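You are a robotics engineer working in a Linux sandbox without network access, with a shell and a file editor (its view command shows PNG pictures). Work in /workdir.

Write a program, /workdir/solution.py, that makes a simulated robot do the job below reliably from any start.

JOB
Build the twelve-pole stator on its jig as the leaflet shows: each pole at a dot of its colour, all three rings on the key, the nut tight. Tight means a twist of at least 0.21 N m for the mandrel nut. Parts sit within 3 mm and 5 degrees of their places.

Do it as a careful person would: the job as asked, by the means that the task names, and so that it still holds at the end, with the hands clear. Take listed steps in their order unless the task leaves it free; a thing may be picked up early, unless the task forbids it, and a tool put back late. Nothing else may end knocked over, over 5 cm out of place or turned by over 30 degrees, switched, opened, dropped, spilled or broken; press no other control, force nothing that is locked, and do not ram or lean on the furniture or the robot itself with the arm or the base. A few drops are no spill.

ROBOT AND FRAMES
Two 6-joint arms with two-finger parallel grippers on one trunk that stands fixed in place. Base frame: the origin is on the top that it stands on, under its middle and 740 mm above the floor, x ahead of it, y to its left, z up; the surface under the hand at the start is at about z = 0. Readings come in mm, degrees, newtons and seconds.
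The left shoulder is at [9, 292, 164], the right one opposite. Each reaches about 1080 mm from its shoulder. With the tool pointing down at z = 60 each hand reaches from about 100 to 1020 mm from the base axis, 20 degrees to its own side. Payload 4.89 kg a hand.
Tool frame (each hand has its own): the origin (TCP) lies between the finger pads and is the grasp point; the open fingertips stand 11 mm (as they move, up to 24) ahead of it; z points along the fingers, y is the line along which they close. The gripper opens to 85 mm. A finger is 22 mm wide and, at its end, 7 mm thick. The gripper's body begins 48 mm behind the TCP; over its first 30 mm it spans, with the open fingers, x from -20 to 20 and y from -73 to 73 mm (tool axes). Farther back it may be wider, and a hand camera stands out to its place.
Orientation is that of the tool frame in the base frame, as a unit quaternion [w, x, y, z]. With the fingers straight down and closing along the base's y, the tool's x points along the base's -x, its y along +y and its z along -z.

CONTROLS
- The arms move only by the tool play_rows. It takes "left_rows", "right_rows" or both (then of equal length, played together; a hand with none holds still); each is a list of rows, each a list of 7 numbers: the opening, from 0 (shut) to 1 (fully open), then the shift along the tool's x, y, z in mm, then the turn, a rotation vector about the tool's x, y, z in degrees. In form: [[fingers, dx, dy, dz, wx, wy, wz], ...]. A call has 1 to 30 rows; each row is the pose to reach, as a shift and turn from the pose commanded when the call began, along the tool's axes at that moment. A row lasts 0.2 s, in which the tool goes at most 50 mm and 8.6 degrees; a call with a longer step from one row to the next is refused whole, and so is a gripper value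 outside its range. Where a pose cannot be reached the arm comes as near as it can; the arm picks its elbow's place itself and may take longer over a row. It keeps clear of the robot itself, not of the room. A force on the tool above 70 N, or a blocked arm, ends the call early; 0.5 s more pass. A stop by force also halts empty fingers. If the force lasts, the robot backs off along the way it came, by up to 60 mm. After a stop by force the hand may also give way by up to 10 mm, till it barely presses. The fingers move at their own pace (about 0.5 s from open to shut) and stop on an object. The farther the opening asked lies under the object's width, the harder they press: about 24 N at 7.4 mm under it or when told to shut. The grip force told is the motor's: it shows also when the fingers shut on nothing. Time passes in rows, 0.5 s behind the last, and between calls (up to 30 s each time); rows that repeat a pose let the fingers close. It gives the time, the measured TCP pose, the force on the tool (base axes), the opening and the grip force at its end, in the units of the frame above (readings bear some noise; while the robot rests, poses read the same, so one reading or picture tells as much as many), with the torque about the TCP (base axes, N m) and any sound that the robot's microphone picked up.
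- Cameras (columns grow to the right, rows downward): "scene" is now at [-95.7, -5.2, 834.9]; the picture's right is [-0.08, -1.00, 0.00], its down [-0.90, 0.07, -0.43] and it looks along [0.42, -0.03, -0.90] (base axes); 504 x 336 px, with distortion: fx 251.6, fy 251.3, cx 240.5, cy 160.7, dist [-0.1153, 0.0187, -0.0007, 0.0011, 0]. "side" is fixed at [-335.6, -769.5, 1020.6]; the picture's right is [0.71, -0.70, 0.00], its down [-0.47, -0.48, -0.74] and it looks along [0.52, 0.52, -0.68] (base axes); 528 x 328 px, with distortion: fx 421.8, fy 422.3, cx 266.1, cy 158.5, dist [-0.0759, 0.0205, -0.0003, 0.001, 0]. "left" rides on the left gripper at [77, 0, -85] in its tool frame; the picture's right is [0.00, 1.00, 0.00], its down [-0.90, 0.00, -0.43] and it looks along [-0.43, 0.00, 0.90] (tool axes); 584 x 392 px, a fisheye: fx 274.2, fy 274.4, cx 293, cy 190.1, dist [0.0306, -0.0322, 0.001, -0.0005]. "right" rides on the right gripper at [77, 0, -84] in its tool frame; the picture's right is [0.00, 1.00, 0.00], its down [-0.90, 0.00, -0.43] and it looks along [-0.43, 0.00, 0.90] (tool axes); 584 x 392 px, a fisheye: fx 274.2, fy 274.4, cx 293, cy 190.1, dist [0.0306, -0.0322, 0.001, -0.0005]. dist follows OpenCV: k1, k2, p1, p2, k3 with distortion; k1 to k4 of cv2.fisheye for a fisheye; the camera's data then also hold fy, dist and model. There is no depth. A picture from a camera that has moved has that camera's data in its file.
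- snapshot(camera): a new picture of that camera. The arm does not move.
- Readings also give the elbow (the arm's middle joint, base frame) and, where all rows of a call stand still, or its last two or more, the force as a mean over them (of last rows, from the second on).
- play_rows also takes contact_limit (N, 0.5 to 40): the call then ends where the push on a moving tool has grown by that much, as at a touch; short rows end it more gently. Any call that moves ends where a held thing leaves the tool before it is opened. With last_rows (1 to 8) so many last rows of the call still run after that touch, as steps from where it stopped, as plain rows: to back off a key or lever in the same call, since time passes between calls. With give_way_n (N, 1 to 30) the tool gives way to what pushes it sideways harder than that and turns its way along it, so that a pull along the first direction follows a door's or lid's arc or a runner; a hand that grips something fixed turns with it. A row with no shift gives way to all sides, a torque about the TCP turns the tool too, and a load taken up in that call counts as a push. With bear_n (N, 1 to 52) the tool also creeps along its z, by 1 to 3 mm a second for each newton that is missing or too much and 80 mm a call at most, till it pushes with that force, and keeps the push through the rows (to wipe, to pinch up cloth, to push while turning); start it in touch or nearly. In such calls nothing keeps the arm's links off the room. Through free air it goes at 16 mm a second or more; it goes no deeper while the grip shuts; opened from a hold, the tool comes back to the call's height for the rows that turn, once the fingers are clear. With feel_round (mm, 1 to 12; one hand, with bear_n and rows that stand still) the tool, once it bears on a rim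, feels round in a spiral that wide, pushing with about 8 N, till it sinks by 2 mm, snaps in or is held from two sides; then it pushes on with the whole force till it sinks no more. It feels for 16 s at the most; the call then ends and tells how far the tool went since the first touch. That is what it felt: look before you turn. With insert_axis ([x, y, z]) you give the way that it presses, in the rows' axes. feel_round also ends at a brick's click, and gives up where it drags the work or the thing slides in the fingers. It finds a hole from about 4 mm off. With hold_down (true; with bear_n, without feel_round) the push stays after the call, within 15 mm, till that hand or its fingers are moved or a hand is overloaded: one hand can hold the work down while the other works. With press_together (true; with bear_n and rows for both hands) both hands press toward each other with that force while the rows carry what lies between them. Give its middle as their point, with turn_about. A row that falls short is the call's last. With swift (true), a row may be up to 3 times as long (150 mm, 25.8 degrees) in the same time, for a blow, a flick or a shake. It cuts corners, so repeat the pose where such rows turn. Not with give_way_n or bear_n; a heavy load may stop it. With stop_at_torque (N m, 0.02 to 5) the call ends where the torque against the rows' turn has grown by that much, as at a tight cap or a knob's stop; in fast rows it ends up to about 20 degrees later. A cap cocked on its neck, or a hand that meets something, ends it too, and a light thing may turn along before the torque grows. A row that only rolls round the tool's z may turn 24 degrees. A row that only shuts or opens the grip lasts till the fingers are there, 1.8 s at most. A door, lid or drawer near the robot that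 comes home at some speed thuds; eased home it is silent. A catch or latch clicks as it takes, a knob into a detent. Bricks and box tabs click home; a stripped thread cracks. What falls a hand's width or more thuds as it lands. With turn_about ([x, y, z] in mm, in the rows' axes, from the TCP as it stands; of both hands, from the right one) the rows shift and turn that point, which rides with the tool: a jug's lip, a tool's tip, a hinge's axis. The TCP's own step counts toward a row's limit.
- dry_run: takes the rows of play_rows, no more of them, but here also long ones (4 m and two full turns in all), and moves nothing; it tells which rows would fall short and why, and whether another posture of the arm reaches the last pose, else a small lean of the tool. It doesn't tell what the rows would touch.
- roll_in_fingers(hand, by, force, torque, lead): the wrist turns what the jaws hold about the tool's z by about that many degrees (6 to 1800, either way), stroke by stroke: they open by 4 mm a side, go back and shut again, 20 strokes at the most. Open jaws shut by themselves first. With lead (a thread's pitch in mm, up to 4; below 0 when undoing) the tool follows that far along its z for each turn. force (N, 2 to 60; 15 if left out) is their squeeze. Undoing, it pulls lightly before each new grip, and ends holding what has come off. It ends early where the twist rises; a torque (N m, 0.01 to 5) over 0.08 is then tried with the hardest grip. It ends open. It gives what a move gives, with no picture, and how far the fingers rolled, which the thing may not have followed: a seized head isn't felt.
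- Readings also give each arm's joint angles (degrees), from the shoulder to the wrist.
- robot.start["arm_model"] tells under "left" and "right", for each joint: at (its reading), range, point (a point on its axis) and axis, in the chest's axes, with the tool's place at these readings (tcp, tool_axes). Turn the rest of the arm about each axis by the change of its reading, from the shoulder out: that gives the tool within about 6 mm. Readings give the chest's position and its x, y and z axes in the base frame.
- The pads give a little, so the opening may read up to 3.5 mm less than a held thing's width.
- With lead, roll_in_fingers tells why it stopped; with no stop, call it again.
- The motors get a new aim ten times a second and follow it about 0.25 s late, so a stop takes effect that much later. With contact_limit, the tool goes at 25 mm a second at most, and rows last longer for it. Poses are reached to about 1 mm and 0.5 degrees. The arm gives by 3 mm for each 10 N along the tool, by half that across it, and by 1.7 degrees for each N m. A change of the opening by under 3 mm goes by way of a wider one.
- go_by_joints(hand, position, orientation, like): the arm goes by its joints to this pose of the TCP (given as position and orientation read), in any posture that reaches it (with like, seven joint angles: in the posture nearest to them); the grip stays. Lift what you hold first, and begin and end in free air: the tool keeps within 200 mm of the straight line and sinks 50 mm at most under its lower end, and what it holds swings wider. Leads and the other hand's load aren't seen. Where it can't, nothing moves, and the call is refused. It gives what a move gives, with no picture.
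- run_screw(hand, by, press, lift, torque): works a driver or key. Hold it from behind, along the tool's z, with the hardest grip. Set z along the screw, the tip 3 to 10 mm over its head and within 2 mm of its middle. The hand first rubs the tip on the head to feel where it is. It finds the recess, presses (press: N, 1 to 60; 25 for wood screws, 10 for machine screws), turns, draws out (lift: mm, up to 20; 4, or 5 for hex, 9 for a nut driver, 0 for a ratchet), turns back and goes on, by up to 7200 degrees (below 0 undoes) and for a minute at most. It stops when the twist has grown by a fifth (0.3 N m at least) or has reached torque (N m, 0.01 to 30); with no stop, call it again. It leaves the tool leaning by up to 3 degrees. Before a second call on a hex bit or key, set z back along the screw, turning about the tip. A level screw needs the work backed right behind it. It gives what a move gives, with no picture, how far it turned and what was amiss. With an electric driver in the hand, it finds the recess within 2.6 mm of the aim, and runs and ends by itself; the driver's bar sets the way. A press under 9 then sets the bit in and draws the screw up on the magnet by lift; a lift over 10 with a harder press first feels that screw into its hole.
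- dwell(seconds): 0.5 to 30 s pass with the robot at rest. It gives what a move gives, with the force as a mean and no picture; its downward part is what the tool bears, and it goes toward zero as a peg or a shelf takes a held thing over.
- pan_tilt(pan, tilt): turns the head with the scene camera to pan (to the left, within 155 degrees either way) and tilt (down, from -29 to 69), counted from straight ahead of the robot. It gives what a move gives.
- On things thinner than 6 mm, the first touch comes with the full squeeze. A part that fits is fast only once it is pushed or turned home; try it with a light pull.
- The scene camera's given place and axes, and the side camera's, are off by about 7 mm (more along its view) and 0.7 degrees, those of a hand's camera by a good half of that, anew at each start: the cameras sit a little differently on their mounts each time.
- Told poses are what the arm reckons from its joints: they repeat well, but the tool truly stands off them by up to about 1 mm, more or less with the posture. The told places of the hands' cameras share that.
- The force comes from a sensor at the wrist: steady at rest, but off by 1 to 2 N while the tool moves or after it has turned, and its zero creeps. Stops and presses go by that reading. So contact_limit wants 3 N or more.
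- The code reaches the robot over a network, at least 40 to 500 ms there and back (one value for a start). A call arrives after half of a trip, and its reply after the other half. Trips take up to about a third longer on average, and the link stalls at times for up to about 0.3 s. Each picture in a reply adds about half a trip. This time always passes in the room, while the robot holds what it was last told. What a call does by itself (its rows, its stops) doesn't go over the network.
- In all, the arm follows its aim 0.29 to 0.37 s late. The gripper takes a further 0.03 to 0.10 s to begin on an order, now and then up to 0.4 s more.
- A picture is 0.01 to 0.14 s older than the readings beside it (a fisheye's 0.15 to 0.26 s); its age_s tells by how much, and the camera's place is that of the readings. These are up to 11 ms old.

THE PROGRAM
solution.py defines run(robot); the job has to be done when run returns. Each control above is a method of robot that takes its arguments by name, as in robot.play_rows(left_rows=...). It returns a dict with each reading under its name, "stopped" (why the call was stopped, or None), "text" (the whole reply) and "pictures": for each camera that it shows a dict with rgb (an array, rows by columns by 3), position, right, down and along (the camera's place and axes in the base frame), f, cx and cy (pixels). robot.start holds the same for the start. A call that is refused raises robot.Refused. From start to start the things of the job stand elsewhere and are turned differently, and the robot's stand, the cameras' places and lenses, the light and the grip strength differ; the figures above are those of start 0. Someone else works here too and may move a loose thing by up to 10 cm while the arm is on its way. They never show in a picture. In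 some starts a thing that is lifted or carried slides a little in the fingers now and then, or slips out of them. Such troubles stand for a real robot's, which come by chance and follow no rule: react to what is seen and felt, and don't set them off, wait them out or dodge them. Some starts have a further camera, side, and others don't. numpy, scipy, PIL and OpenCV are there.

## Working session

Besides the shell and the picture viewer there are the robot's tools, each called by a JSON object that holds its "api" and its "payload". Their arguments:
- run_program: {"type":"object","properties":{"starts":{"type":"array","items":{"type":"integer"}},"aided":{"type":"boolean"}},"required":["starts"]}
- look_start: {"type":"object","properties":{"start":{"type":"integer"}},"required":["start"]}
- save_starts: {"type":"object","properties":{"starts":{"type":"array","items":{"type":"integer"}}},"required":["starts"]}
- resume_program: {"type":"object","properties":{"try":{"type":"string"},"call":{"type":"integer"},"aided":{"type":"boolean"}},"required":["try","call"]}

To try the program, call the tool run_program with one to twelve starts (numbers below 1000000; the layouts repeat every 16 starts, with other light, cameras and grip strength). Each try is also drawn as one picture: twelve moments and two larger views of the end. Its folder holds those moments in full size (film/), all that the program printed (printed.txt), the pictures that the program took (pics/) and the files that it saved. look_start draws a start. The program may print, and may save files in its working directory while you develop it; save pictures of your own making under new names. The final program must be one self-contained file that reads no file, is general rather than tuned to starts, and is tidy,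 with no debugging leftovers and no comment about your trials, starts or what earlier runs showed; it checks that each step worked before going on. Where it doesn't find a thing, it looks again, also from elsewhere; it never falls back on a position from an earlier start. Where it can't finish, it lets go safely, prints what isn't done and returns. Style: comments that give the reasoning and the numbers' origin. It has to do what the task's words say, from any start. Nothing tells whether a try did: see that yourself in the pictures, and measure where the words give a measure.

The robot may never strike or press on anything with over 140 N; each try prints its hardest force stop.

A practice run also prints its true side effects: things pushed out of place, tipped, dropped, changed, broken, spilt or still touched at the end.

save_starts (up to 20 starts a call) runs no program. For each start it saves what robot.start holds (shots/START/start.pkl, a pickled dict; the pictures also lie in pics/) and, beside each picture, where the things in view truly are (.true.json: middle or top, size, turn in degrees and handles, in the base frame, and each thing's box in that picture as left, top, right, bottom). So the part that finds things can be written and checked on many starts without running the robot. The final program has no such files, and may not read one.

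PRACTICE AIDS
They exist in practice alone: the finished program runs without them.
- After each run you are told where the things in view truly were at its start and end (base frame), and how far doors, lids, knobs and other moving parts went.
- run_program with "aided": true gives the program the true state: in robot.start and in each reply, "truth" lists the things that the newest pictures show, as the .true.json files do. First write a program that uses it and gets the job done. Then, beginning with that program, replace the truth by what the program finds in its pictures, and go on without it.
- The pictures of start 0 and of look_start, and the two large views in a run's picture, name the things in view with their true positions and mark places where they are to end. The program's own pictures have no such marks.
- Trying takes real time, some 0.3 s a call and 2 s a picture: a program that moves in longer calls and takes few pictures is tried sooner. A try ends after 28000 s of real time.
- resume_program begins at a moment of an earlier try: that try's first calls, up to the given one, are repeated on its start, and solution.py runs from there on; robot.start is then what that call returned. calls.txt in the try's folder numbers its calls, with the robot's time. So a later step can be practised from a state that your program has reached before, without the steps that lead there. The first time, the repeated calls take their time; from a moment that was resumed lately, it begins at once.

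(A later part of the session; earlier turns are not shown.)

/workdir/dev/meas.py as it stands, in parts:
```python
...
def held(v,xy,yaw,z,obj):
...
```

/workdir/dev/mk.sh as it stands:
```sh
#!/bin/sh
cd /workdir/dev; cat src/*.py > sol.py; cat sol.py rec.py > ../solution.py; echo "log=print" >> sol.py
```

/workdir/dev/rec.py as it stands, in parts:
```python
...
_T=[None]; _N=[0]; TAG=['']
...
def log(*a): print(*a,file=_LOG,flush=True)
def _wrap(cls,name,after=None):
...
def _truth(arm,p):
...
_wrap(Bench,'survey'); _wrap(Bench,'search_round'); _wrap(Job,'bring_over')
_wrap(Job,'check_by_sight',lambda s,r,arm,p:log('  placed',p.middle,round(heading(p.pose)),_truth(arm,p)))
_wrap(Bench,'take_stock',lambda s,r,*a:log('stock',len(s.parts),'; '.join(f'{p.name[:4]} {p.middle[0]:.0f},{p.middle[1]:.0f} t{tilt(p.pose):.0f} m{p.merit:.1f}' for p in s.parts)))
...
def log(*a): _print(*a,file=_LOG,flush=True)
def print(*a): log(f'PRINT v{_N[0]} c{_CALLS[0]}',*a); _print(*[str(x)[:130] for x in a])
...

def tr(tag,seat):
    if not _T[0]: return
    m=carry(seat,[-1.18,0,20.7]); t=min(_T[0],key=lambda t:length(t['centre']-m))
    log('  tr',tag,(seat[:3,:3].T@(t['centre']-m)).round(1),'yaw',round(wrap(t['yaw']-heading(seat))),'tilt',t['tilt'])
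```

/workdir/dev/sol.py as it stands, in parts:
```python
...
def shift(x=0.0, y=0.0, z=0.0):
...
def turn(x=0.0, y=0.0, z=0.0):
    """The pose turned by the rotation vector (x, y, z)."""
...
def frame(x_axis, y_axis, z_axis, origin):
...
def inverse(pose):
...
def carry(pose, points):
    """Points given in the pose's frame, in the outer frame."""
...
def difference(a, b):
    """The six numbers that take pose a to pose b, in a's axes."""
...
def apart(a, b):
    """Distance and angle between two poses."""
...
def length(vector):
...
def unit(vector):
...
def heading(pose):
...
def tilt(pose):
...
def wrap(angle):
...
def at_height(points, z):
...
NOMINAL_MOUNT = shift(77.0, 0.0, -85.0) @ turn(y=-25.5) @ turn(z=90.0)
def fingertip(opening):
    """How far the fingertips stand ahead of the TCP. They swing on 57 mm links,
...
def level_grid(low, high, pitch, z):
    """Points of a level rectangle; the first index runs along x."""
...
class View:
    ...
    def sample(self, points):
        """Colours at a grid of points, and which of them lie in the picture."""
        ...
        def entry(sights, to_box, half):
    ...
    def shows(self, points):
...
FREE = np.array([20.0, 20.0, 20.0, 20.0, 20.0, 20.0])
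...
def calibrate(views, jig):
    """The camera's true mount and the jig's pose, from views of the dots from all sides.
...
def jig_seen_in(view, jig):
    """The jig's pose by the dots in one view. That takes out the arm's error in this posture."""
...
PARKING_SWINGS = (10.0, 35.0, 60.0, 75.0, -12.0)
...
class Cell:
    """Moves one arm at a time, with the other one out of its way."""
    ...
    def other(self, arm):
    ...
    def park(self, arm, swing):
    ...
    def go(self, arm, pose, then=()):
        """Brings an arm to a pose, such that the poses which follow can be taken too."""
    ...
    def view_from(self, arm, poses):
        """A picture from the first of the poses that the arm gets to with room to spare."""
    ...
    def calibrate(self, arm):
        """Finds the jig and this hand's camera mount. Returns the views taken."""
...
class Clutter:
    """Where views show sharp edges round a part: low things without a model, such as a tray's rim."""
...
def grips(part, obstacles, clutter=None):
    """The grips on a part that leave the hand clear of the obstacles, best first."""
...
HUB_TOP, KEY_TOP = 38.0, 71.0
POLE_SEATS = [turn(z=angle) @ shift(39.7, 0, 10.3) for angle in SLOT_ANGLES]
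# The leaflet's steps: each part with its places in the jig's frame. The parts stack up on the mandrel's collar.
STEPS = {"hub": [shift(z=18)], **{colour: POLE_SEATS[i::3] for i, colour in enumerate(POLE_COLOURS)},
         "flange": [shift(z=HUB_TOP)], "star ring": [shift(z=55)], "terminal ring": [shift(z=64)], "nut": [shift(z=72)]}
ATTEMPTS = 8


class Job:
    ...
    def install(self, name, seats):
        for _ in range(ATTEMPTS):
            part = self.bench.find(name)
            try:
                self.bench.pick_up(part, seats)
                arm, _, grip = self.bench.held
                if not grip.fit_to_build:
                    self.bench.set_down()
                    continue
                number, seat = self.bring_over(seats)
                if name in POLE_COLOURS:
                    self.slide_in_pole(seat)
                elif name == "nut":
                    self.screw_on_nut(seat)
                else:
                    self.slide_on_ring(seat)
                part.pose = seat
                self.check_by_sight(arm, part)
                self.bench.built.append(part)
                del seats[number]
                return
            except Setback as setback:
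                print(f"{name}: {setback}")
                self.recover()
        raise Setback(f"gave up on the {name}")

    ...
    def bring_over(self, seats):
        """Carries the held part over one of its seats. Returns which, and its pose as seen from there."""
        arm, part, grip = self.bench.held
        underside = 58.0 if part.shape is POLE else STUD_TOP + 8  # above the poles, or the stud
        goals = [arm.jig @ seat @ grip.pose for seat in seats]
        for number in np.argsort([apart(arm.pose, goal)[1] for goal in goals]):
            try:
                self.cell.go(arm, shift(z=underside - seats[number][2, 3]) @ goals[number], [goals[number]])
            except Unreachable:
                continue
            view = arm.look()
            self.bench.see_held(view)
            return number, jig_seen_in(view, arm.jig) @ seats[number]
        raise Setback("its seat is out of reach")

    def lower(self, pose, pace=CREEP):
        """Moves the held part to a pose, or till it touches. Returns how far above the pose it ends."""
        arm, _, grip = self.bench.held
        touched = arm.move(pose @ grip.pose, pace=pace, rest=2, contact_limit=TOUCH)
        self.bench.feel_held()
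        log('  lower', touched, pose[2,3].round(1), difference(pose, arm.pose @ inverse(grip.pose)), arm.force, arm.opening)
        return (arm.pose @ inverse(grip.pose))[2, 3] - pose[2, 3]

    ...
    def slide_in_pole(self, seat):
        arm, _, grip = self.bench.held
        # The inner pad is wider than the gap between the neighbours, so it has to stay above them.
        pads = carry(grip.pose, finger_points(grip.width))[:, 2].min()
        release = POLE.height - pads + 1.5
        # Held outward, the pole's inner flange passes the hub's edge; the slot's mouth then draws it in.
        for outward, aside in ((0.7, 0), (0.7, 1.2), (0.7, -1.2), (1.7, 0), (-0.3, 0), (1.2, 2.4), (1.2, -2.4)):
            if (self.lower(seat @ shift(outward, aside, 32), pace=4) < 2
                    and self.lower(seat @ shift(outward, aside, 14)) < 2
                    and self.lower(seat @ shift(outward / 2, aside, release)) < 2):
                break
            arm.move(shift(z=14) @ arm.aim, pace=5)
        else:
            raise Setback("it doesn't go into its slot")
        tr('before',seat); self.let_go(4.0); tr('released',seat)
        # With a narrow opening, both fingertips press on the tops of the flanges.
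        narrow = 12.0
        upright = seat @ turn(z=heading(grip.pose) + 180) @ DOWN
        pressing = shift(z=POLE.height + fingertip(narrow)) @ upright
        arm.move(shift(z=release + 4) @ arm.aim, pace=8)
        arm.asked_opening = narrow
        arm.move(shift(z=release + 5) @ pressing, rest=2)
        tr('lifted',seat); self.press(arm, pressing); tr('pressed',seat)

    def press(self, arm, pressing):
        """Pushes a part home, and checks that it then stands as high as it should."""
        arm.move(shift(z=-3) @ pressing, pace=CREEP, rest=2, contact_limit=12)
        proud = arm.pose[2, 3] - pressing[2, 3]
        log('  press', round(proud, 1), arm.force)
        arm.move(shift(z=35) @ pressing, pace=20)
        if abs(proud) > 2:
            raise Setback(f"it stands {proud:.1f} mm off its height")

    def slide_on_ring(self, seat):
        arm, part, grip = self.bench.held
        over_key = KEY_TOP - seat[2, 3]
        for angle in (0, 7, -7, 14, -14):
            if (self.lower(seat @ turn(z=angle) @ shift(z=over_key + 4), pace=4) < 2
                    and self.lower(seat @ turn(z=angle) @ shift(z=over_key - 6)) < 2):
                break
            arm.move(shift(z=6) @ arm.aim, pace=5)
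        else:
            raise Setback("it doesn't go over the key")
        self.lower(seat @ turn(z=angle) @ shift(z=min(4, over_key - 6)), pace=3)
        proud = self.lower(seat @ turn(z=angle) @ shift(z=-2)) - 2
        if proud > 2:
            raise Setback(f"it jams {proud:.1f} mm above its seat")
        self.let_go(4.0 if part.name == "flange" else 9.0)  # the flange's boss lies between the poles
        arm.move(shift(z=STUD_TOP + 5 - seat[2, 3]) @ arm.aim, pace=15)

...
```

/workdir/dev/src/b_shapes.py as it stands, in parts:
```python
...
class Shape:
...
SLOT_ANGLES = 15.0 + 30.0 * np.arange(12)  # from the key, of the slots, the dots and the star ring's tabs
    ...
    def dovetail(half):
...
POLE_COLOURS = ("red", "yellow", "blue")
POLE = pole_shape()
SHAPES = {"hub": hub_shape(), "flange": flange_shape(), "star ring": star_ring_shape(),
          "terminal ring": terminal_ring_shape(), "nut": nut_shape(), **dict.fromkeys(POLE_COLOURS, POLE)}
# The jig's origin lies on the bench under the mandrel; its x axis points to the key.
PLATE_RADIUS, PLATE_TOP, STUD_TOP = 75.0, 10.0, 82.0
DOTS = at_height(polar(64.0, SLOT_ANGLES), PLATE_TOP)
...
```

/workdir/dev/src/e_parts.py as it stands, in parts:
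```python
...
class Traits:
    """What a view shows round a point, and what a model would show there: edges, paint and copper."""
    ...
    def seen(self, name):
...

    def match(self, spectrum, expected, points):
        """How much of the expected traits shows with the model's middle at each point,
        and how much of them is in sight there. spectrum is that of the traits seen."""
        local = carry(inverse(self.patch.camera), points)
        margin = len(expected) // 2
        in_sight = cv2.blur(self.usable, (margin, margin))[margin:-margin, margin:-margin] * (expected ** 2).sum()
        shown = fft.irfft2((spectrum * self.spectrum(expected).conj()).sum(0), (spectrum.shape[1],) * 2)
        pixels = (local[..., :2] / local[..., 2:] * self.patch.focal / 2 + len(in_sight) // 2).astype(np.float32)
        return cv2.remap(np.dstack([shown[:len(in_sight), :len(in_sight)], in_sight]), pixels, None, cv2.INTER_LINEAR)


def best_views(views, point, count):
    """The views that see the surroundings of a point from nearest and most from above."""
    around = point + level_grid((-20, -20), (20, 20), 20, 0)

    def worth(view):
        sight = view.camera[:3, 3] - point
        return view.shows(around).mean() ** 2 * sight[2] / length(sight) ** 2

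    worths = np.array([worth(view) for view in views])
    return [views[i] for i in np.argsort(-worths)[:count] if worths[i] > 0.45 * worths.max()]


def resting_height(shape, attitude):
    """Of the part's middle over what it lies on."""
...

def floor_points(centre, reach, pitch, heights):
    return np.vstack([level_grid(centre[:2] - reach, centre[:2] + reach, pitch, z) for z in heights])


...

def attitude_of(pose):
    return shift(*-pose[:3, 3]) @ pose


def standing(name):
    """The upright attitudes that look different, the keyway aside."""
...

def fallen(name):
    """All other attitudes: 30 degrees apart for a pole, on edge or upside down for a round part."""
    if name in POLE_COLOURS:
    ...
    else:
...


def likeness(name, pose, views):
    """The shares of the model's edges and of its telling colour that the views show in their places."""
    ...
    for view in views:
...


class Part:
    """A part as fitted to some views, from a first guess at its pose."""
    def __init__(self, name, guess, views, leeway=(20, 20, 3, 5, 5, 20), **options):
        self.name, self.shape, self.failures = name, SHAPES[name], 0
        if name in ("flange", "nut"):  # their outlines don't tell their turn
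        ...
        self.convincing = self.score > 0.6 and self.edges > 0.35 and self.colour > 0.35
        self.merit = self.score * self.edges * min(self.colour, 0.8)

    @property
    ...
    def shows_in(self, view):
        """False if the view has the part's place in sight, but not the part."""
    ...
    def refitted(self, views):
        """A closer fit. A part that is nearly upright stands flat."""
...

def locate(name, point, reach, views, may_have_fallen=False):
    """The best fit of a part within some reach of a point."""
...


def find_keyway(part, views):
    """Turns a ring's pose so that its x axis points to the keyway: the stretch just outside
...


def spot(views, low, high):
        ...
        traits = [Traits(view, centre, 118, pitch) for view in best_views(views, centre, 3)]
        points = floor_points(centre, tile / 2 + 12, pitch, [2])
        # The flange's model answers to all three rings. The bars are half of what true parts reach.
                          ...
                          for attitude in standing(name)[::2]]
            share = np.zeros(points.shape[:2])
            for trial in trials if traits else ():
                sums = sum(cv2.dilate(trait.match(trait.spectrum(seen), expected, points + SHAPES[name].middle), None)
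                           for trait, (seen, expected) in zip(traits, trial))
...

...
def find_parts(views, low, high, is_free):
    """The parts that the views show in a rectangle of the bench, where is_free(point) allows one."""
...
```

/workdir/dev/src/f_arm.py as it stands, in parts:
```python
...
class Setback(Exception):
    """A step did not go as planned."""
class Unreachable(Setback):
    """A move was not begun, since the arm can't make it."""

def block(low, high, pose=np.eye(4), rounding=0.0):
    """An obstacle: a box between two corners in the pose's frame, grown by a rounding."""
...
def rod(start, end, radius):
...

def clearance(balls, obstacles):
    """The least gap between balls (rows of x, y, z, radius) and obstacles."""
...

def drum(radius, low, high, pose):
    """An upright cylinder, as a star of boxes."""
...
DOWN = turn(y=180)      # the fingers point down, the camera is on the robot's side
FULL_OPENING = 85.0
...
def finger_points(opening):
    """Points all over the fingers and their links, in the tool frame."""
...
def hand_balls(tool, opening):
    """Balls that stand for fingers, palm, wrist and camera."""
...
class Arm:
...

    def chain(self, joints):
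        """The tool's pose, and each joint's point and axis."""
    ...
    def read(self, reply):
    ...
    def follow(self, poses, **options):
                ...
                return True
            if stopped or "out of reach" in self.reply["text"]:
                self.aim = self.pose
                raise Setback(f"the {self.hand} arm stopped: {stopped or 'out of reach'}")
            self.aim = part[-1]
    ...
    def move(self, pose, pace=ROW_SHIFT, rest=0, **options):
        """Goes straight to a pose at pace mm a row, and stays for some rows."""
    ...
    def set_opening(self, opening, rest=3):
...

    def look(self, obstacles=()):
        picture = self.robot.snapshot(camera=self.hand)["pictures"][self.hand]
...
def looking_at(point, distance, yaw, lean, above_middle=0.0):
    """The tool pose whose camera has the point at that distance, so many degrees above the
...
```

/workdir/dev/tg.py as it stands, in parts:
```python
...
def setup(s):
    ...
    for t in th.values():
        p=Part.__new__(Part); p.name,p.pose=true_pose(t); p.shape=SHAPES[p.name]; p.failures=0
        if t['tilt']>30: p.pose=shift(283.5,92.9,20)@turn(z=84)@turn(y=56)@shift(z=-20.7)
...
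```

```bash
cd /workdir/dev; cp -r src /workdir/src_015; python3 - <<'E'
p='src/e_parts.py'; s=open(p).read()
old=s[s.index("    def match(self, spectrum"):s.index("def best_views")]
new='''    def offsets(self, points):
        """Of points from the patch's middle, in pixels."""
        local = carry(inverse(self.patch.camera), points)
        return (local[..., :2] / local[..., 2:] * self.patch.focal / 2).astype(np.float32)

    def match(self, spectrum, expected, offsets):
        """How much of the expected traits shows with the model's middle at each offset,
        and how much of them is in sight there. spectrum is that of the traits seen."""
        margin = len(expected) // 2
        in_sight = cv2.blur(self.usable, (margin, margin))[margin:-margin, margin:-margin] * (expected ** 2).sum()
        shown = fft.irfft2((spectrum * self.spectrum(expected).conj()).sum(0), (spectrum.shape[1],) * 2)
        return cv2.remap(np.dstack([shown[:len(in_sight), :len(in_sight)], in_sight]),
                         offsets + len(in_sight) // 2, None, cv2.INTER_LINEAR)


'''
s=s.replace(old,new)
old=s[s.index("def floor_points"):s.index("def attitude_of")]
new='''def layers(centre, reach, pitch, heights):
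    return np.vstack([level_grid(centre[:2] - reach, centre[:2] + reach, pitch, z) for z in heights])


def search(name, traits, middles, attitudes):
    """Tries the model in each attitude at each of the middles. Returns each attitude's best pose, best first."""
    prepared = [(trait, trait.spectrum(trait.seen(name)), trait.offsets(middles)) for trait in traits]
    found = []
    for attitude in attitudes:
        shown, in_sight = np.moveaxis(sum(trait.match(spectrum, trait.expected(name, attitude), offsets)
                                          for trait, spectrum, offsets in prepared), -1, 0)
        evidence = shown / np.sqrt(np.maximum(in_sight, 0.5 * in_sight.max() + 1))
        best = np.unravel_index(evidence.argmax(), evidence.shape)
        found.append((evidence[best], shift(*middles[best]) @ attitude @ shift(*-SHAPES[name].middle)))
    return [pose for _, pose in sorted(found, key=lambda entry: -entry[0])]


'''
s=s.replace(old,new)
old=s[s.index("def fallen(name)"):s.index("def likeness")]
new='''def lying_anyhow(name):
    """Attitudes that leave no gap wider than 30 degrees for a pole, and 20 for a round part."""
    step = 30 if name in POLE_COLOURS else 20
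    rolls = range(0, 360, 30) if name in POLE_COLOURS else range(0, 360, 60) if name == "terminal ring" else [0]
    return [turn(z=angle) @ turn(y=lean) @ turn(z=roll) for lean in range(0, 181, step) for roll in rolls
            for angle in np.arange(0, 360, 360 / max(1, round(360 / step * np.sin(np.radians(lean)))))]


'''
s=s.replace(old,new)
s=s.replace("self.name, self.shape, self.failures = name, SHAPES[name], 0","self.name, self.shape = name, SHAPES[name]")
old=s[s.index("def locate(name"):s.index("def find_keyway")]
new='''def fit_anyhow(name, middles, views, count=4):
    """The likeliest fits of a part in any attitude, with its middle near one of the given ones."""
    shape, centre = SHAPES[name], middles.mean((0, 1))
    span = np.linalg.norm(middles - centre, axis=-1).max() + shape.radius + 8
    parts = []
    for guess in search(name, [Traits(view, centre, span, 1.3) for view in views], middles, lying_anyhow(name))[:count]:
        middle = carry(guess, shape.middle)
        traits = [Traits(view, middle, shape.radius + 16, 1.0) for view in views]
        for step in (12, 5):
            nearby = [attitude_of(guess) @ turn(*angles) for angles in itertools.product((0, -step, step), repeat=3)]
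            guess = search(name, traits, layers(middle, 6, 1.0, middle[2] + np.arange(-6, 7, 3)), nearby)[0]
        parts.append(Part(name, guess, views, FREE))
    return parts


def locate(name, point, reach, views, may_have_fallen=False):
    """The best fit of a part within some reach of a point."""
    shape = SHAPES[name]
    traits = [Traits(view, np.append(point[:2], shape.height / 2), 1.3 * reach + shape.radius + 8, 1.0) for view in views]
    heights = shape.height / 2 + np.array([0, 4])  # a tray is 4 mm thick
    guesses = search(name, traits, layers(point, reach, 1.0, heights), standing(name))
    others = [guess for guess in guesses if apart(guess, guesses[0])[1] > 40]
    parts = [Part(name, guess, views) for guess in guesses[:1] + others[:1]]
    if may_have_fallen:
        parts += fit_anyhow(name, layers(point, reach, 1.5, max(point[2], 18) + np.arange(-12, 9, 4)), views)
    return max(parts, key=lambda part: part.merit)


'''
s=s.replace(old,new)
s=s.replace("        self.merit = self.score * self.edges * min(self.colour, 0.8)\n","        self.merit = self.score * self.edges * min(self.colour, 0.8) * (1 if tilt(self.pose) < 45 else 0.85)  # in doubt, it stands\n")
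s=s.replace("floor_points(centre, tile","layers(centre, tile")
s=s.replace("trait.match(trait.spectrum(seen), expected, points + SHAPES[name].middle)","trait.match(trait.spectrum(seen), expected, trait.offsets(middles))")
s=s.replace("            share = np.zeros(points.shape[:2])\n","            share, middles = np.zeros(points.shape[:2]), points + SHAPES[name].middle\n")
open(p,'w').write(s)

p='src/f_arm.py'; s=open(p).read()
s=s.replace('''            if stopped or "out of reach" in self.reply["text"]:
                self.aim = self.pose
                raise Setback(f"the {self.hand} arm stopped: {stopped or 'out of reach'}")''','''            if stopped or "out of reach" in self.reply["text"] or apart(self.pose, part[-1])[0] > 15:
                self.aim = self.pose
                raise Setback((stopped or f"the {self.hand} arm fell short").split(";")[0])''')
open(p,'w').write(s)
E
cat > src/i_bench.py <<'E'

# ---------------------------------------------------------------- the loose parts

HOVER = 42.0      # the open fingers wait this far back from their grip, above any part
TOUCH = 6.0       # N; well above the force sensor's error
CREEP = 1.5       # mm a row: the arm's lag then adds some 8 N to a touch


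class Bench:
    """Knows where the loose parts are, picks them up and sets them down."""

    def __init__(self, cell):
        self.cell, self.parts, self.built, self.views = cell, [], [], []
        self.held = None        # arm, part and grip
        self.lost_at = None     # where the part in work was last, if it isn't known where it is now
        self.dropped = set()    # names of parts that may lie anyhow
        self.mishaps = []       # places where a step failed
        self.failed_grips = []  # tool poses at which a finger met something

    def blocks(self, but=None):
        """The jig and the parts as obstacles."""
        jig = self.cell.jig
        return (drum(PLATE_RADIUS, 0, PLATE_TOP, jig) + drum(22.6, 0, 18, jig) + drum(12, 0, KEY_TOP, jig)
                + drum(5, 0, STUD_TOP, jig)
                + [box for part in self.parts + self.built if part is not but for box in part.blocks()])

    def may_hold_a_part(self, point):
        """Whether a point lies on the open bench. The next job's kit begins 440 mm to the right of the jig."""
        feet = [rod(arm.base * [1, 1, 0], arm.base, 70) for arm in self.cell.arms]
        taken = self.cell.fixtures + feet + drum(PLATE_RADIUS - 3, 0, 30, self.cell.jig)
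        return clearance(np.array([[*point[:2], 15, 0]]), taken) > 3 and point[1] > self.cell.jig[1, 3] - 470

    def doubts(self, part):
        return sum(length(place - part.middle) < 15 for place in self.mishaps)

    def lose(self, part):
        """Strikes a part off the list; it will be looked for anew."""
        self.parts = [other for other in self.parts if other is not part]
        self.lost_at = part.middle
        self.mishaps.append(part.middle)

    # Looking

    def overview(self, arm, point, turned_by=0):
        """A view of some 400 mm of the bench round a point."""
        arm.asked_opening = FULL_OPENING
        outward = arm.bearing(point) + turned_by
        return self.cell.view_from(arm, [looking_at(point * [1, 1, 0], distance, outward + yaw, lean, 12)
                                         for distance in (330, 400) for lean in (10, 0, -10) for yaw in (0, 40, -40)])

    def survey(self, arm, turned_by=0):
        """Each arm looks at the far bench on its own side, and at the near bench round the other arm."""
        side = np.sign(arm.base[1])
        for x, y in ((430, 60), (420, 320), (250, 200), (90, -120), (150, -330)):
            view = self.overview(arm, np.array([x, y * side, 0.0]), turned_by)
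            self.views += [view] if view else []

    def note(self, found):
        self.parts = found + [old for old in self.parts if all(length(old.middle - new.middle) > 20 for new in found)]

    def take_stock(self, views, low=(-100, -520), high=(660, 540)):
        self.note(find_parts(views, low, high, self.may_hold_a_part))

    def arms_for(self, point):
        """The arm that reaches a point more easily comes first; neither reaches near its own foot."""
        return sorted(self.cell.arms, key=lambda arm: abs(length((point - arm.base)[:2]) - 500))

    def comb(self, name, views, centre, reach, top):
        """Looks for one part in any attitude and on top of anything, up to a height."""
        solids = [box for part in self.parts + self.built for box in part.blocks()]
        solids += drum(PLATE_RADIUS, 0, PLATE_TOP, self.cell.jig) + self.cell.fixtures
        solids = [box for box in solids if clearance(np.array([[*centre[:2], 10, 0]]), [box]) < 1.5 * reach]
        middles = layers(centre, reach, 1.6, np.arange(6, top, 4))
        for row in middles:
            row[gaps(at_height(row, 0), solids).min(0) < 3] = middles[-1, -1]
        for view in views:  # its built twins would draw the search to themselves
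            view.screens = [*view.screens, *(box for part in self.built if part.name == name for box in part.blocks())]
        fits = [part for part in fit_anyhow(name, middles, views, 10)
                if part.convincing and clearance(at_height(part.middle[None], 0), solids) > 2]
        self.note(sorted(fits, key=lambda part: -part.merit)[:1])

    def search_round(self, name, point):
        """Looks for a lost part as far round a point as it may have been moved or have rolled."""
        def is_missing():
            known = [part for part in self.parts if not self.doubts(part)] + self.built
            return sum(part.name == name for part in known) < len(STEPS[name])

        arm, jig = self.arms_for(point)[0], self.cell.jig[:3, 3]
        views = list(filter(None, (self.overview(arm, point, angle) for angle in (35, -35))))
        if views:
            self.take_stock(views, point[:2] - 140, point[:2] + 140)
        if is_missing() and length((point - jig)[:2]) < PLATE_RADIUS + 100:
            poses = (looking_at(jig + [0, 0, 30], 240, arm.bearing(jig) + yaw, -2, 10) for yaw in (-90, 0, 90))
            round_jig = list(filter(None, (self.cell.view_from(arm, [pose]) for pose in poses)))
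            if round_jig:
                self.comb(name, round_jig, jig, PLATE_RADIUS + 12, STUD_TOP + 16)
        if is_missing() and views and name in self.dropped and name not in POLE_COLOURS:
            self.comb(name, views, point, 140, 32)

    def find(self, name):
        """A part of that name; the whole bench is searched again if none is known."""
        if self.lost_at is not None:
            self.search_round(name, self.lost_at)
            self.lost_at = None
        for turned_by in (45, -45, None):
            parts = [part for part in self.parts if part.name == name]
            if parts:  # one that lies on the jig is in the way of the others
                return max(parts, key=lambda part: part.merit - self.doubts(part) + 3 * (not self.may_hold_a_part(part.middle)))
            if turned_by is not None:
                self.views = []
                for arm in self.cell.arms:
                    self.survey(arm, turned_by)
                self.take_stock(self.views)
        raise Impasse(f"the {name} part is nowhere in sight")

    def close_view(self, arm, part, views):
        """A close view from another side than those so far. The part is kept out of the hand's shadow."""
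        arm.asked_opening, point = FULL_OPENING, part.middle
        screens = self.cell.obstacles(arm) + self.blocks(but=part)

        def is_useful(pose):
            eye = carry(pose, NOMINAL_MOUNT[:3, 3])
            sight = np.column_stack([np.linspace(point, eye, 12), np.linspace(22, 0, 12)])[3:]
            return (clearance(sight, screens) > 0
                    and all(unit(eye - point) @ unit(view.camera[:3, 3] - point) < 0.94 for view in views))  # 20 degrees

        poses = (looking_at(point, distance, arm.bearing(point) + yaw, lean, 10) for distance in (160, 210, 280)
                 for lean in (-6, -20) for yaw in (45, -45, 0, 90, -90, 135, -135))
        return self.cell.view_from(arm, filter(is_useful, poses))

    def inspect(self, arm, part):
        """Locates a part closely with one hand's camera. Returns the views."""
        views = []
        for _ in range(4):
            view = self.close_view(arm, part, views)
            if view is None:
                break
            views.append(view)
            if len(views) < 2:
                continue
            found = locate(part.name, part.middle, 12, views, part.shape is POLE or part.name in self.dropped)
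            if not found.convincing or not all(found.shows_in(view) for view in views):
                self.lose(part)
                raise Setback("it is not where it was")
            found = found.refitted(views)
            if part.name in (*POLE_COLOURS, "nut") or tilt(found.pose) > 45 or find_keyway(found, views):
                part.pose = found.pose
                return views
        raise Unreachable("it can't be seen well enough")

    # Handling

    def plans(self, part, arms, seats, clutter=None):
        """Arms and grips with which a part can be picked up, and then built in or else set down."""
        def failures(grip):
            steps = [apart(part.pose @ grip.pose @ turn(z=flip), tool) for tool in self.failed_grips for flip in (0, 180)]
            return sum(distance < 5 and angle < 10 for distance, angle in steps)

        for grip in sorted(grips(part, self.cell.fixtures + self.blocks(but=part), clutter), key=failures):
            tool = part.pose @ grip.pose
            for arm in arms:
                if self.cell.reach(arm, [tool @ shift(z=-back) for back in (HOVER, HOVER / 2, 0)], grip.opening):
                    goals = [arm.jig @ seat @ grip.pose for seat in seats]
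                    if not grip.fit_to_build or any(self.cell.reach(arm, [shift(z=75) @ goal, goal], grip.width) for goal in goals):
                        yield arm, grip

    def pick_up(self, part, seats):
        first = next(self.plans(part, self.arms_for(part.middle), seats), None)
        arm = first[0] if first else self.arms_for(part.middle)[0]
        for arm in (arm, self.cell.other(arm)):
            try:
                views = self.inspect(arm, part)
            except Unreachable:
                continue
            for _, grip in itertools.islice(self.plans(part, [arm], seats, Clutter(part, views)), 200):
                tool = part.pose @ grip.pose
                arm.asked_opening = grip.opening
                try:
                    self.cell.go(arm, tool @ shift(z=-HOVER), [tool @ shift(z=-HOVER / 2), tool])
                except Unreachable:
                    continue
                return self.grasp(arm, part, grip, views)
        self.mishaps.append(part.middle)
        raise Setback("no grip on it is in reach")

    def grasp(self, arm, part, grip, views):
        view = arm.look(self.cell.obstacles(arm))
        found = part.refitted(views + [view])
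        self.lose(part)  # until it is felt between the fingers
        if not found.shows_in(view) or length(found.middle - part.middle) > 2.5:
            raise Setback("it has moved")
        part.pose = found.pose
        tool = part.pose @ grip.pose
        if (arm.move(tool @ shift(z=-HOVER / 2), pace=5, contact_limit=TOUCH)
                or arm.move(tool, pace=2.5, rest=2, contact_limit=TOUCH)):
            self.failed_grips.append(tool)
            arm.move(tool @ shift(z=-HOVER), pace=10)
            raise Setback("a finger met something")
        arm.set_opening(0)
        if abs(arm.opening - grip.width) > 3.0:
            arm.set_opening(grip.opening)
            arm.move(tool @ shift(z=-HOVER), pace=10)
            raise Setback("the fingers missed it")
        # The pads centre and square the part between them; along them it stays where it was.
        missed = difference(tool, arm.pose)
        grip.pose, grip.width = grip.pose @ shift(missed[0], 0, missed[2]), arm.opening
        self.held, self.lost_at = (arm, part, grip), None
        self.mishaps.pop()
        arm.move(shift(z=8) @ arm.aim, pace=4)
        arm.move(arm.aim @ shift(z=8 - HOVER), pace=15)

    def feel_held(self):
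        arm, _, grip = self.held
        if abs(arm.opening - grip.width) > 4.0:
            raise Setback("it has slipped from the fingers")

    def see_held(self, view):
        """Corrects the grip if the part has slid down between the pads. If it has turned, it must be taken anew."""
        self.feel_held()
        _, part, grip = self.held
        expected = view.tool @ inverse(grip.pose)
        slid = max((Part(part.name, shift(z=-slide) @ expected, [view], (0.15, 0.15, 10, 0.3, 0.3, 1), stages=(1.5, 1.0))
                    for slide in (0, 4, 8, 12)), key=lambda fitted: fitted.score * fitted.edges)
        slide = expected[2, 3] - slid.pose[2, 3]
        if slide > 2.0:  # one view tells it to 1.5 mm
            grip.pose = shift(z=slide) @ grip.pose
        freed = Part(part.name, slid.pose, [view], (3, 3, 0.1, 10, 10, 10))
        distance, angle = apart(slid.pose, freed.pose)
        log('  held', round(slide,1), difference(slid.pose, freed.pose).round(1), np.array([freed.score, freed.edges, freed.colour]))
        if distance > 2.5 or angle > 5 or freed.edges < 0.35:
            raise Setback("it has turned in the fingers")

    def free_spots(self, near):
        """Plain places on the bench with room all round, nearest first."""
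        spots = level_grid((140, -380), (480, 380), 20, 0).reshape(-1, 3)
        feet = [rod(arm.base * [1, 1, 0], arm.base, 120) for arm in self.cell.arms]  # with the berth that the robot keeps
        obstacles = self.cell.fixtures + feet + self.blocks()
        for point in sorted(spots, key=lambda point: length(point - near)):
            if clearance(np.array([[*point[:2], 10, 0]]), obstacles) > 55:
                area = point + level_grid((-36, -36), (36, 36), 1.5, 0)
                for view in best_views(self.views, point, 1):
                    shade = cv2.GaussianBlur(np.log(view.sample(area)[0].mean(-1).clip(0) + 15), (0, 0), 1)
                    if view.shows(area).all() and np.abs(shade - cv2.GaussianBlur(shade, (0, 0), 2)).max() < 0.04:
                        yield point

    def release(self, spare):
        arm, part, grip = self.held
        part.pose = arm.pose @ inverse(grip.pose)
        self.held, self.lost_at = None, part.middle
        arm.set_opening(grip.width + spare)

    def set_down(self):
        """Stands the held part on a free spot, as upright as the grip allows."""
        arm, part, grip = self.held
        obstacles = self.blocks() + [block((-2000, -2000, -100), (2000, 2000, -10))]
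        for point in itertools.islice(self.free_spots(arm.pose[:3, 3]), 0, 60, 2):
            for yaw in range(0, 360, 30):
                attitude = turn(z=heading(arm.pose) - heading(grip.resting @ grip.pose) + yaw) @ grip.resting
                pose = shift(*point[:2], resting_height(part.shape, attitude)) @ attitude @ shift(*-part.shape.middle)
                tool = pose @ grip.pose
                way = [shift(z=60) @ tool, tool, shift(z=5) @ tool @ shift(z=-HOVER)]
                reach = self.cell.reach(arm, way, grip.opening)
                if not reach or reach[0] < 15 or clearance(hand_balls(tool, grip.opening), obstacles) < 8:
                    continue
                try:
                    self.cell.go(arm, way[0], way[1:])
                except Unreachable:
                    continue
                self.feel_held()
                if arm.move(shift(z=20) @ tool, pace=5, contact_limit=TOUCH):  # something has been put there
                    arm.move(way[0])
                    break
                arm.move(shift(z=-3) @ tool, pace=CREEP, contact_limit=3)
                self.release(11)
                self.note([part])
                self.lost_at = None
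                arm.move(shift(z=5) @ arm.aim @ shift(z=-HOVER), pace=12)
                return
        raise Impasse("there is no place to set a part down")

    def free_hand(self):
        """Sets down what a hand holds, or notes where it was lost."""
        if not self.held:
            return
        arm, part, grip = self.held
        arm.set_opening(0)
        if abs(arm.opening - grip.width) > 4.0 or tilt(grip.resting) > 20:
            self.dropped.add(part.name)
        if arm.opening < 1.0:
            self.held, self.lost_at = None, arm.pose[:3, 3]
        else:
            grip.width = arm.opening
            self.set_down()

E
cat > src/j_job.py <<'E'

# ---------------------------------------------------------------- building the stator

ATTEMPTS = 12     # for one part; taking it anew counts as one
NUT_TORQUE = 0.35  # N m; the job asks for 0.21, and the sensor is off by a few hundredths
NUT_PITCH = 1.25  # the stud is M8


class Job:
    def __init__(self, robot):
        self.robot = robot
        self.cell = Cell(robot)
        self.bench = Bench(self.cell)
        self.to_do = {name: list(seats) for name, seats in STEPS.items()}

    def build(self):
        for arm in self.cell.arms:
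            self.bench.views += self.cell.calibrate(arm)
            self.bench.survey(arm)
        self.bench.take_stock(self.bench.views)
        for name, seats in self.to_do.items():
            while seats:
                self.install(name, seats)

    def install(self, name, seats):
        """Builds one part in, and strikes its seat off the list."""
        for _ in range(ATTEMPTS):
            try:
                self.bench.free_hand()
                part = self.bench.find(name)
                arm, number = self.bench.arms_for(part.middle)[0], self.seat_of(part, seats)
                if number is None:
                    self.bench.pick_up(part, seats)
                    arm, _, grip = self.bench.held
                    if not grip.fit_to_build:
                        continue
                    number = self.put_in(seats)
                part.pose = arm.jig @ seats[number]
                self.bench.lose(part)  # until it is felt and seen in its seat
                self.press(arm, part)
                self.check_by_sight(arm, part)
            except (Setback, self.robot.Refused) as setback:
                print(f"{name}: {setback}")
                continue
            self.bench.built.append(part)
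            self.bench.lost_at = None
            del seats[number]
            return
        raise Impasse(f"the {name} part could not be built in")

    def seat_of(self, part, seats):
        """The number of the seat that a part has dropped into, if any."""
        for number, seat in enumerate(seats):
            offset = difference(self.cell.jig @ seat, part.pose)
            angle, height = (length(offset[3:]), 15) if part.shape is POLE else (tilt(part.pose), 3)
            if length(offset[:2]) < 4 and abs(offset[2]) < height and angle < 12 and self.bench.doubts(part) < 3:
                return None if part.name == "nut" else number
        return None

    def put_in(self, seats):
        """Brings the held part into one of its seats and lets go. Returns the seat's number."""
        arm, part, _ = self.bench.held
        number, seat = self.bring_over(seats)
        height = arm.aim[2, 3]
        try:
            if part.shape is POLE:
                self.slide_in_pole(seat)
            elif part.name == "nut":
                self.screw_on_nut(seat)
            else:
                self.slide_on_ring(seat)
        finally:
            arm.move(shift(z=height - arm.aim[2, 3]) @ arm.aim, pace=10)
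        return number

    def bring_over(self, seats):
        """Carries the held part over one of its seats. Returns which, and its pose as seen from there."""
        arm, part, grip = self.bench.held
        underside = 14 + (52 if part.shape is POLE else STUD_TOP)  # clear of the poles or the stud, even if it has slid
        goals = [arm.jig @ seat @ grip.pose for seat in seats]
        for number in np.argsort([apart(arm.pose, goal)[1] for goal in goals]):
            try:
                self.cell.go(arm, shift(z=underside - seats[number][2, 3]) @ goals[number], [goals[number]])
            except Unreachable:
                continue
            view = arm.look()
            self.bench.see_held(view)
            return number, jig_seen_in(view, arm.jig) @ seats[number]
        raise Setback("its seat is out of reach")

    def lower(self, pose, pace=CREEP):
        """Moves the held part to a pose, or till it touches. Returns how far above the pose it ends."""
        arm, _, grip = self.bench.held
        touched = arm.move(pose @ grip.pose, pace=pace, rest=2, contact_limit=TOUCH)
        self.bench.feel_held()
        log('  lower', touched, pose[2,3].round(1), difference(pose, arm.pose @ inverse(grip.pose)), arm.force, arm.opening)
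        return (arm.pose @ inverse(grip.pose))[2, 3] - pose[2, 3]

    def neighbours(self, seat):
        return [part for part in self.bench.built if part.shape is POLE and 10 < apart(part.pose, seat)[0] < 30]

    def slide_in_pole(self, seat):
        arm, _, grip = self.bench.held
        # The pole is let go a little above the plate, where the knuckles still clear the stud. The inner
        # pad is wider than the gap between two neighbours, so beside one it has to stay above its top.
        pads = carry(grip.pose, finger_points(grip.width))[:, 2].min()
        release = max(2.5, POLE.height - pads + 1.5 if self.neighbours(seat) else 0)
        # Held outward, the pole's inner flange passes the hub's edge. The dovetail enters 20 mm
        # above the seat, where the slot's mouth catches it from about a millimetre to the side.
        for outward, aside in ((0.7, 0), (0.7, 1.2), (0.7, -1.2), (1.7, 0), (-0.3, 0), (1.2, 2.4), (1.2, -2.4)):
            if (self.lower(seat @ shift(outward, aside, 32), pace=4) < 2
                    and self.lower(seat @ shift(outward, aside, 14)) < 2
                    and self.lower(seat @ shift(outward / 2, aside / 2, release)) < 4):
                self.bench.release(4.0)
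                return
            arm.move(shift(z=14) @ arm.aim, pace=5)
        raise Setback("it doesn't go into its slot")

    def slide_on_ring(self, seat):
        arm, part, _ = self.bench.held
        over_key = KEY_TOP - seat[2, 3]
        for angle in (0, 7, -7, 14, -14):  # the key's pointed end catches a keyway from some 8 degrees off
            if (self.lower(seat @ turn(z=angle) @ shift(z=over_key + 4), pace=4) < 2
                    and self.lower(seat @ turn(z=angle) @ shift(z=over_key - 5)) < 2):
                break
            arm.move(shift(z=6) @ arm.aim, pace=5)
        else:
            raise Setback("it doesn't go over the key")
        self.lower(seat @ turn(z=angle) @ shift(z=min(5, over_key - 5)), pace=3)
        proud = self.lower(seat @ turn(z=angle) @ shift(z=-2)) - 2
        if proud > 3:
            raise Setback(f"it jams {proud:.1f} mm above its seat")
        self.bench.release(4.0 if part.name == "flange" else 9.0)  # the flange's boss lies between the poles

    def screw_on_nut(self, seat):
        arm, _, _ = self.bench.held
        self.lower(seat @ shift(z=14), pace=3)
        if not 3 < self.lower(seat, pace=1) < 13:  # the stud stands 9.5 mm above the terminal ring
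            raise Setback("it didn't meet the stud")
        self.bench.held, self.bench.lost_at = None, seat[:3, 3]  # rolling ends with open fingers
        for _ in range(5):  # it takes some six turns
            if arm.roll(900, NUT_PITCH, NUT_TORQUE):
                return
        raise Setback("it doesn't get tight")

    def go_above(self, arm, tool, height):
        """Brings the fingers over a pose, whichever way round is nearer. Returns the pose chosen."""
        for pose in sorted((tool, tool @ turn(z=180)), key=lambda pose: apart(arm.pose, pose)[1]):
            try:
                self.cell.go(arm, shift(z=height) @ pose, [pose])
                return pose
            except Unreachable:
                continue
        raise Unreachable("the seat is out of reach")

    def press(self, arm, part):
        """Pushes a part home with both fingertips, and checks that it then stands as high as it should."""
        # The tips land on a pole's two flanges, or beside the mandrel, clear of the key and the terminal posts.
        arm.asked_opening = 12.0 if part.name in (*POLE_COLOURS, "nut") else 27.0
        across = turn(z=90) if part.shape is POLE else np.eye(4)
        give = 0.9  # of the fingers, under this push
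        on_top = part.pose @ across @ shift(z=part.shape.height + fingertip(arm.asked_opening) - give) @ DOWN
        on_top = self.go_above(arm, on_top, 18)
        arm.move(shift(z=-3) @ on_top, pace=2, rest=2, contact_limit=12)
        proud = arm.pose[2, 3] - on_top[2, 3]
        log('  press', round(proud, 1), arm.force)
        arm.move(shift(z=18) @ on_top, pace=10)
        if abs(proud) > 1.8:
            raise Setback(f"it stands {proud:.1f} mm off its height")

    def view_from_above(self, arm, part, turned_by=0):
        arm.asked_opening, top = FULL_OPENING, carry(part.pose, [0, 0, part.shape.height])
        yaws = (heading(arm.pose) + 180 + turned_by, arm.bearing(top) + turned_by, arm.bearing(top))
        view = self.cell.view_from(arm, [looking_at(top, 165, yaw, 15.5, 10) for yaw in yaws])
        if view is None:
            raise Unreachable("the seat can't be seen")
        return view

    def check_by_sight(self, arm, part):
        """Makes sure that the part shows in its seat, and that a pole and its neighbours stand square."""
        def as_seen(part):
            found = Part(part.name, part.pose, [view], (3, 3, 0.3, 0.2, 0.2, 10))
            log('  sight', part.name[:4], difference(part.pose, found.pose)[[0,1,5]].round(1), np.array([found.score, found.edges, found.colour]), tr(part.pose), view.n)
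            return found

        for turned_by in (0, 60, -60):
            view = self.view_from_above(arm, part, turned_by)
            found = as_seen(part)
            if found.convincing and apart(found.pose, part.pose)[0] < 3.5:
                break
        else:
            raise Setback("it doesn't show in its seat")
        # A dovetail's play lets a pole twist by up to 6 degrees, more than the job allows.
        for _ in range(5 if part.shape is POLE else 0):
            poles = [(pole.pose, as_seen(pole).pose) for pole in [part] + self.neighbours(part.pose)]
            seat, pose = max(poles, key=lambda poses: apart(*poses)[1])
            if apart(seat, pose)[1] < 2.7:
                break
            self.square(arm, pose, seat)
            view = self.view_from_above(arm, part)

    def square(self, arm, pose, seat):
        """Takes a twisted pole by the top of its outer flange and turns it about its dovetail."""
        arm.asked_opening = 9.0
        pinch = shift(9.4, 0, 37.5 + fingertip(2)) @ turn(z=90) @ DOWN  # a millimetre above the bobbin's bridge
        tool = self.go_above(arm, pose @ pinch, 12)
        if not arm.move(tool, pace=CREEP, rest=2, contact_limit=TOUCH):
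            pivot = shift(*carry(pose, [-13, 0, 0]))
            arm.set_opening(0)
            log('  pinch', arm.opening, arm.force, tr(seat))
            arm.move(pivot @ turn(z=wrap(heading(seat) - heading(pose))) @ inverse(pivot) @ tool, pace=1, rest=2)
            log('  turned', arm.opening, arm.force, tr(seat))
            arm.set_opening(9.0)
        arm.move(shift(z=12) @ arm.aim, pace=6)

    def withdraw(self):
        """Leaves nothing in the hands, and the hands clear of the work."""
        for _ in range(3):
            try:
                self.bench.free_hand()
                for arm in sorted(self.cell.arms, key=lambda arm: arm.pose[2, 3]):
                    self.cell.park(arm, PARKING_SWINGS[0])
                return
            except (Setback, Impasse, self.robot.Refused):
                if self.bench.held:  # it is set down on whatever is under it
                    arm = self.bench.held[0]
                    arm.move(shift(z=-arm.aim[2, 3]) @ arm.aim, pace=3, contact_limit=3)
                    self.bench.release(11)


def run(robot):
    job = Job(robot)
    try:
        job.build()
    except (Setback, Impasse, robot.Refused) as reason:
        print(f"Stopped: {reason}.")
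    job.withdraw()
    left = [f"{len(seats)} x {name}" + " pole" * (name in POLE_COLOURS) for name, seats in job.to_do.items() if seats]
    print("Not built in: " + ", ".join(left) if left else "The stator is built and its nut is tight.")
E
python3 - <<'E'
p='src/b_shapes.py'; s=open(p).read()
s=s.replace("PLATE_RADIUS, PLATE_TOP, STUD_TOP = 75.0, 10.0, 82.0","PLATE_RADIUS, PLATE_TOP, KEY_TOP, STUD_TOP = 75.0, 10.0, 71.0, 82.0")
s=s.rstrip('\n')+'''
POLE_SEATS = [turn(z=angle) @ shift(39.7, 0, 10.3) for angle in SLOT_ANGLES]
# The leaflet's steps: each part with its seats in the jig's frame. The parts stack up on the mandrel's collar.
STEPS = {"hub": [shift(z=18)], **{colour: POLE_SEATS[i::3] for i, colour in enumerate(POLE_COLOURS)},
         "flange": [shift(z=38)], "star ring": [shift(z=55)], "terminal ring": [shift(z=64)], "nut": [shift(z=72)]}

'''
open(p,'w').write(s)
p='src/f_arm.py'; s=open(p).read()
s=s.replace('''def block(low''','''class Impasse(Exception):
    """The job can't go on."""


def block(low''',1)
old=s[s.index("def clearance(balls"):s.index("def drum(")]
new='''def gaps(balls, obstacles):
    """The gap of each obstacle to each ball (a row of x, y, z and radius)."""
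    poses, halves, roundings = map(np.array, zip(*obstacles))
    beyond = np.abs(balls[:, :3] @ poses[:, :3, :3].swapaxes(1, 2) + poses[:, None, :3, 3]) - halves[:, None]
    return np.linalg.norm(np.maximum(beyond, 0), axis=2) + np.minimum(beyond.max(2), 0) - roundings[:, None] - balls[:, 3]


def clearance(balls, obstacles):
    return gaps(balls, obstacles).min()


'''
s=s.replace(old,new)
s=s.replace('''    def chain(self, joints):''','''    def bearing(self, point):
        return np.degrees(np.arctan2(point[1] - self.base[1], point[0] - self.base[0]))

    def chain(self, joints):''')
s=s.replace('''    def look(self, obstacles=()):''','''    def roll(self, by, lead, torque):
        """Turns a nut between the fingers, and leaves them open. Returns whether the torque was reached."""
        self.read(self.robot.roll_in_fingers(hand=self.hand, by=by, lead=lead, torque=torque))
        self.aim, self.asked_opening = self.pose, self.opening
        log('  roll', self.pose[:3,3], self.reply['text'][self.reply['text'].find('fingers rolled'):].replace(chr(10),'|'))
        return "rose to the torque asked for" in self.reply["text"]

    def look(self, obstacles=()):''')
open(p,'w').write(s)
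p='rec.py'; s=open(p).read()
s=s[:s.index("def tr(tag")]+'''def tr(seat):
    if not _T[0]: return ''
    m=carry(seat,[-1.18,0,20.7]); t=min(_T[0],key=lambda t:length(t['centre']-m))
    return f"T {(seat[:3,:3].T@(t['centre']-m)).round(1)} yaw {round(wrap(t['yaw']-heading(seat)))} t{t['tilt']}"
_wrap(Bench,'comb',lambda s,r,name,*a:log(f'comb v{_N[0]}',name,[(p.middle.round(),round(tilt(p.pose)),round(p.merit,2)) for p in s.parts if p.name==name],[(t['centre'],t['tilt']) for t in _T[0] or [] if name in t['name']]))
'''
s=s.replace("_wrap(Job,'check_by_sight',lambda s,r,arm,p:log('  placed',p.middle,round(heading(p.pose)),_truth(arm,p)))","_wrap(Job,'check_by_sight')")
open(p,'w').write(s)
E
sed -i 's/; p.failures=0//' tg.py; sh mk.sh; cat d6.py; cat d8.py
```

```text
from d1 import *
for run in sys.argv[1:]:
    vs=load_views(run); T=truth_of(vs); t=time.time(); jig=vs[0].jig
    free=lambda p: length((p-jig[:3,3])[:2])>72 and min(length(p[:2]-[60,420]),length(p[:2]-[60,-420]))>80 and length(p[:2])>45
    parts=find_parts([v for v in vs if v.tag in('cal','survey')],(-55,-500),(640,480),free); print('==',run,round(time.time()-t,1),len(parts))
    good=[]
    for p in parts:
        n,Q=min(T,key=lambda x:length(x[1][:2,3]-p.pose[:2,3])); d=difference(Q,p.pose)
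        if n==p.name and length(d[:3])<4 and (abs(d[5])<5 or n not in POLE_COLOURS): good.append((p.score,p.edges,p.colour,p.merit))
        else: print('  ',p.name,p.middle,round(tilt(p.pose)),'%.2f %.2f %.2f m%.2f'%(p.score,p.edges,p.colour,p.merit),*((n,d) if length(d[:3])<40 else ()))
    print('   good',len(good),np.min(good,0),np.median(good,0))
    T0=truth_of(vs[:7])
    print('   missing',[(n,Q[:3,3]) for n,Q in T0 if not any(p.name==n and length(p.middle[:2]-Q[:2,3])<20 for p in parts)])
from d3 import *
import sol
for run in sys.argv[1:]:
    E=[];t0=time.time()
    for n,P,g,t in pairs(run):
        if n not in POLE_COLOURS: continue
        made=[]
        class Q(Part):
            def __init__(s,*a,**k): super().__init__(*a,**k); made.append(s)
        sol.Part=Q
        p=locate(n,P[:3,3]+[3,-2,0],10,g,True); sol.Part=Part
        d=difference(P@shift(0,0,21),p.pose@shift(0,0,21)); riv=max([m.merit for m in made if apart(m.pose,p.pose)[1]>20],default=0)
        row=np.array([*d,p.score,p.edges,p.colour,p.merit,riv,made[0].merit])
        if t['tilt'] or length(d[:3])>2.5 or length(d[3:])>3 or riv>.8*p.merit: print('  ',run[9:],g[0].n,len(g),n,t['tilt'],row)
        if not t['tilt']: E.append(row)
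    print(run,len(E),round(time.time()-t0),'mean',np.mean(E,0),'\n     sd',np.std(E,0)[:6],'min',np.min(E,0)[6:10],'max riv',np.max(E,0)[10].round(2))
```

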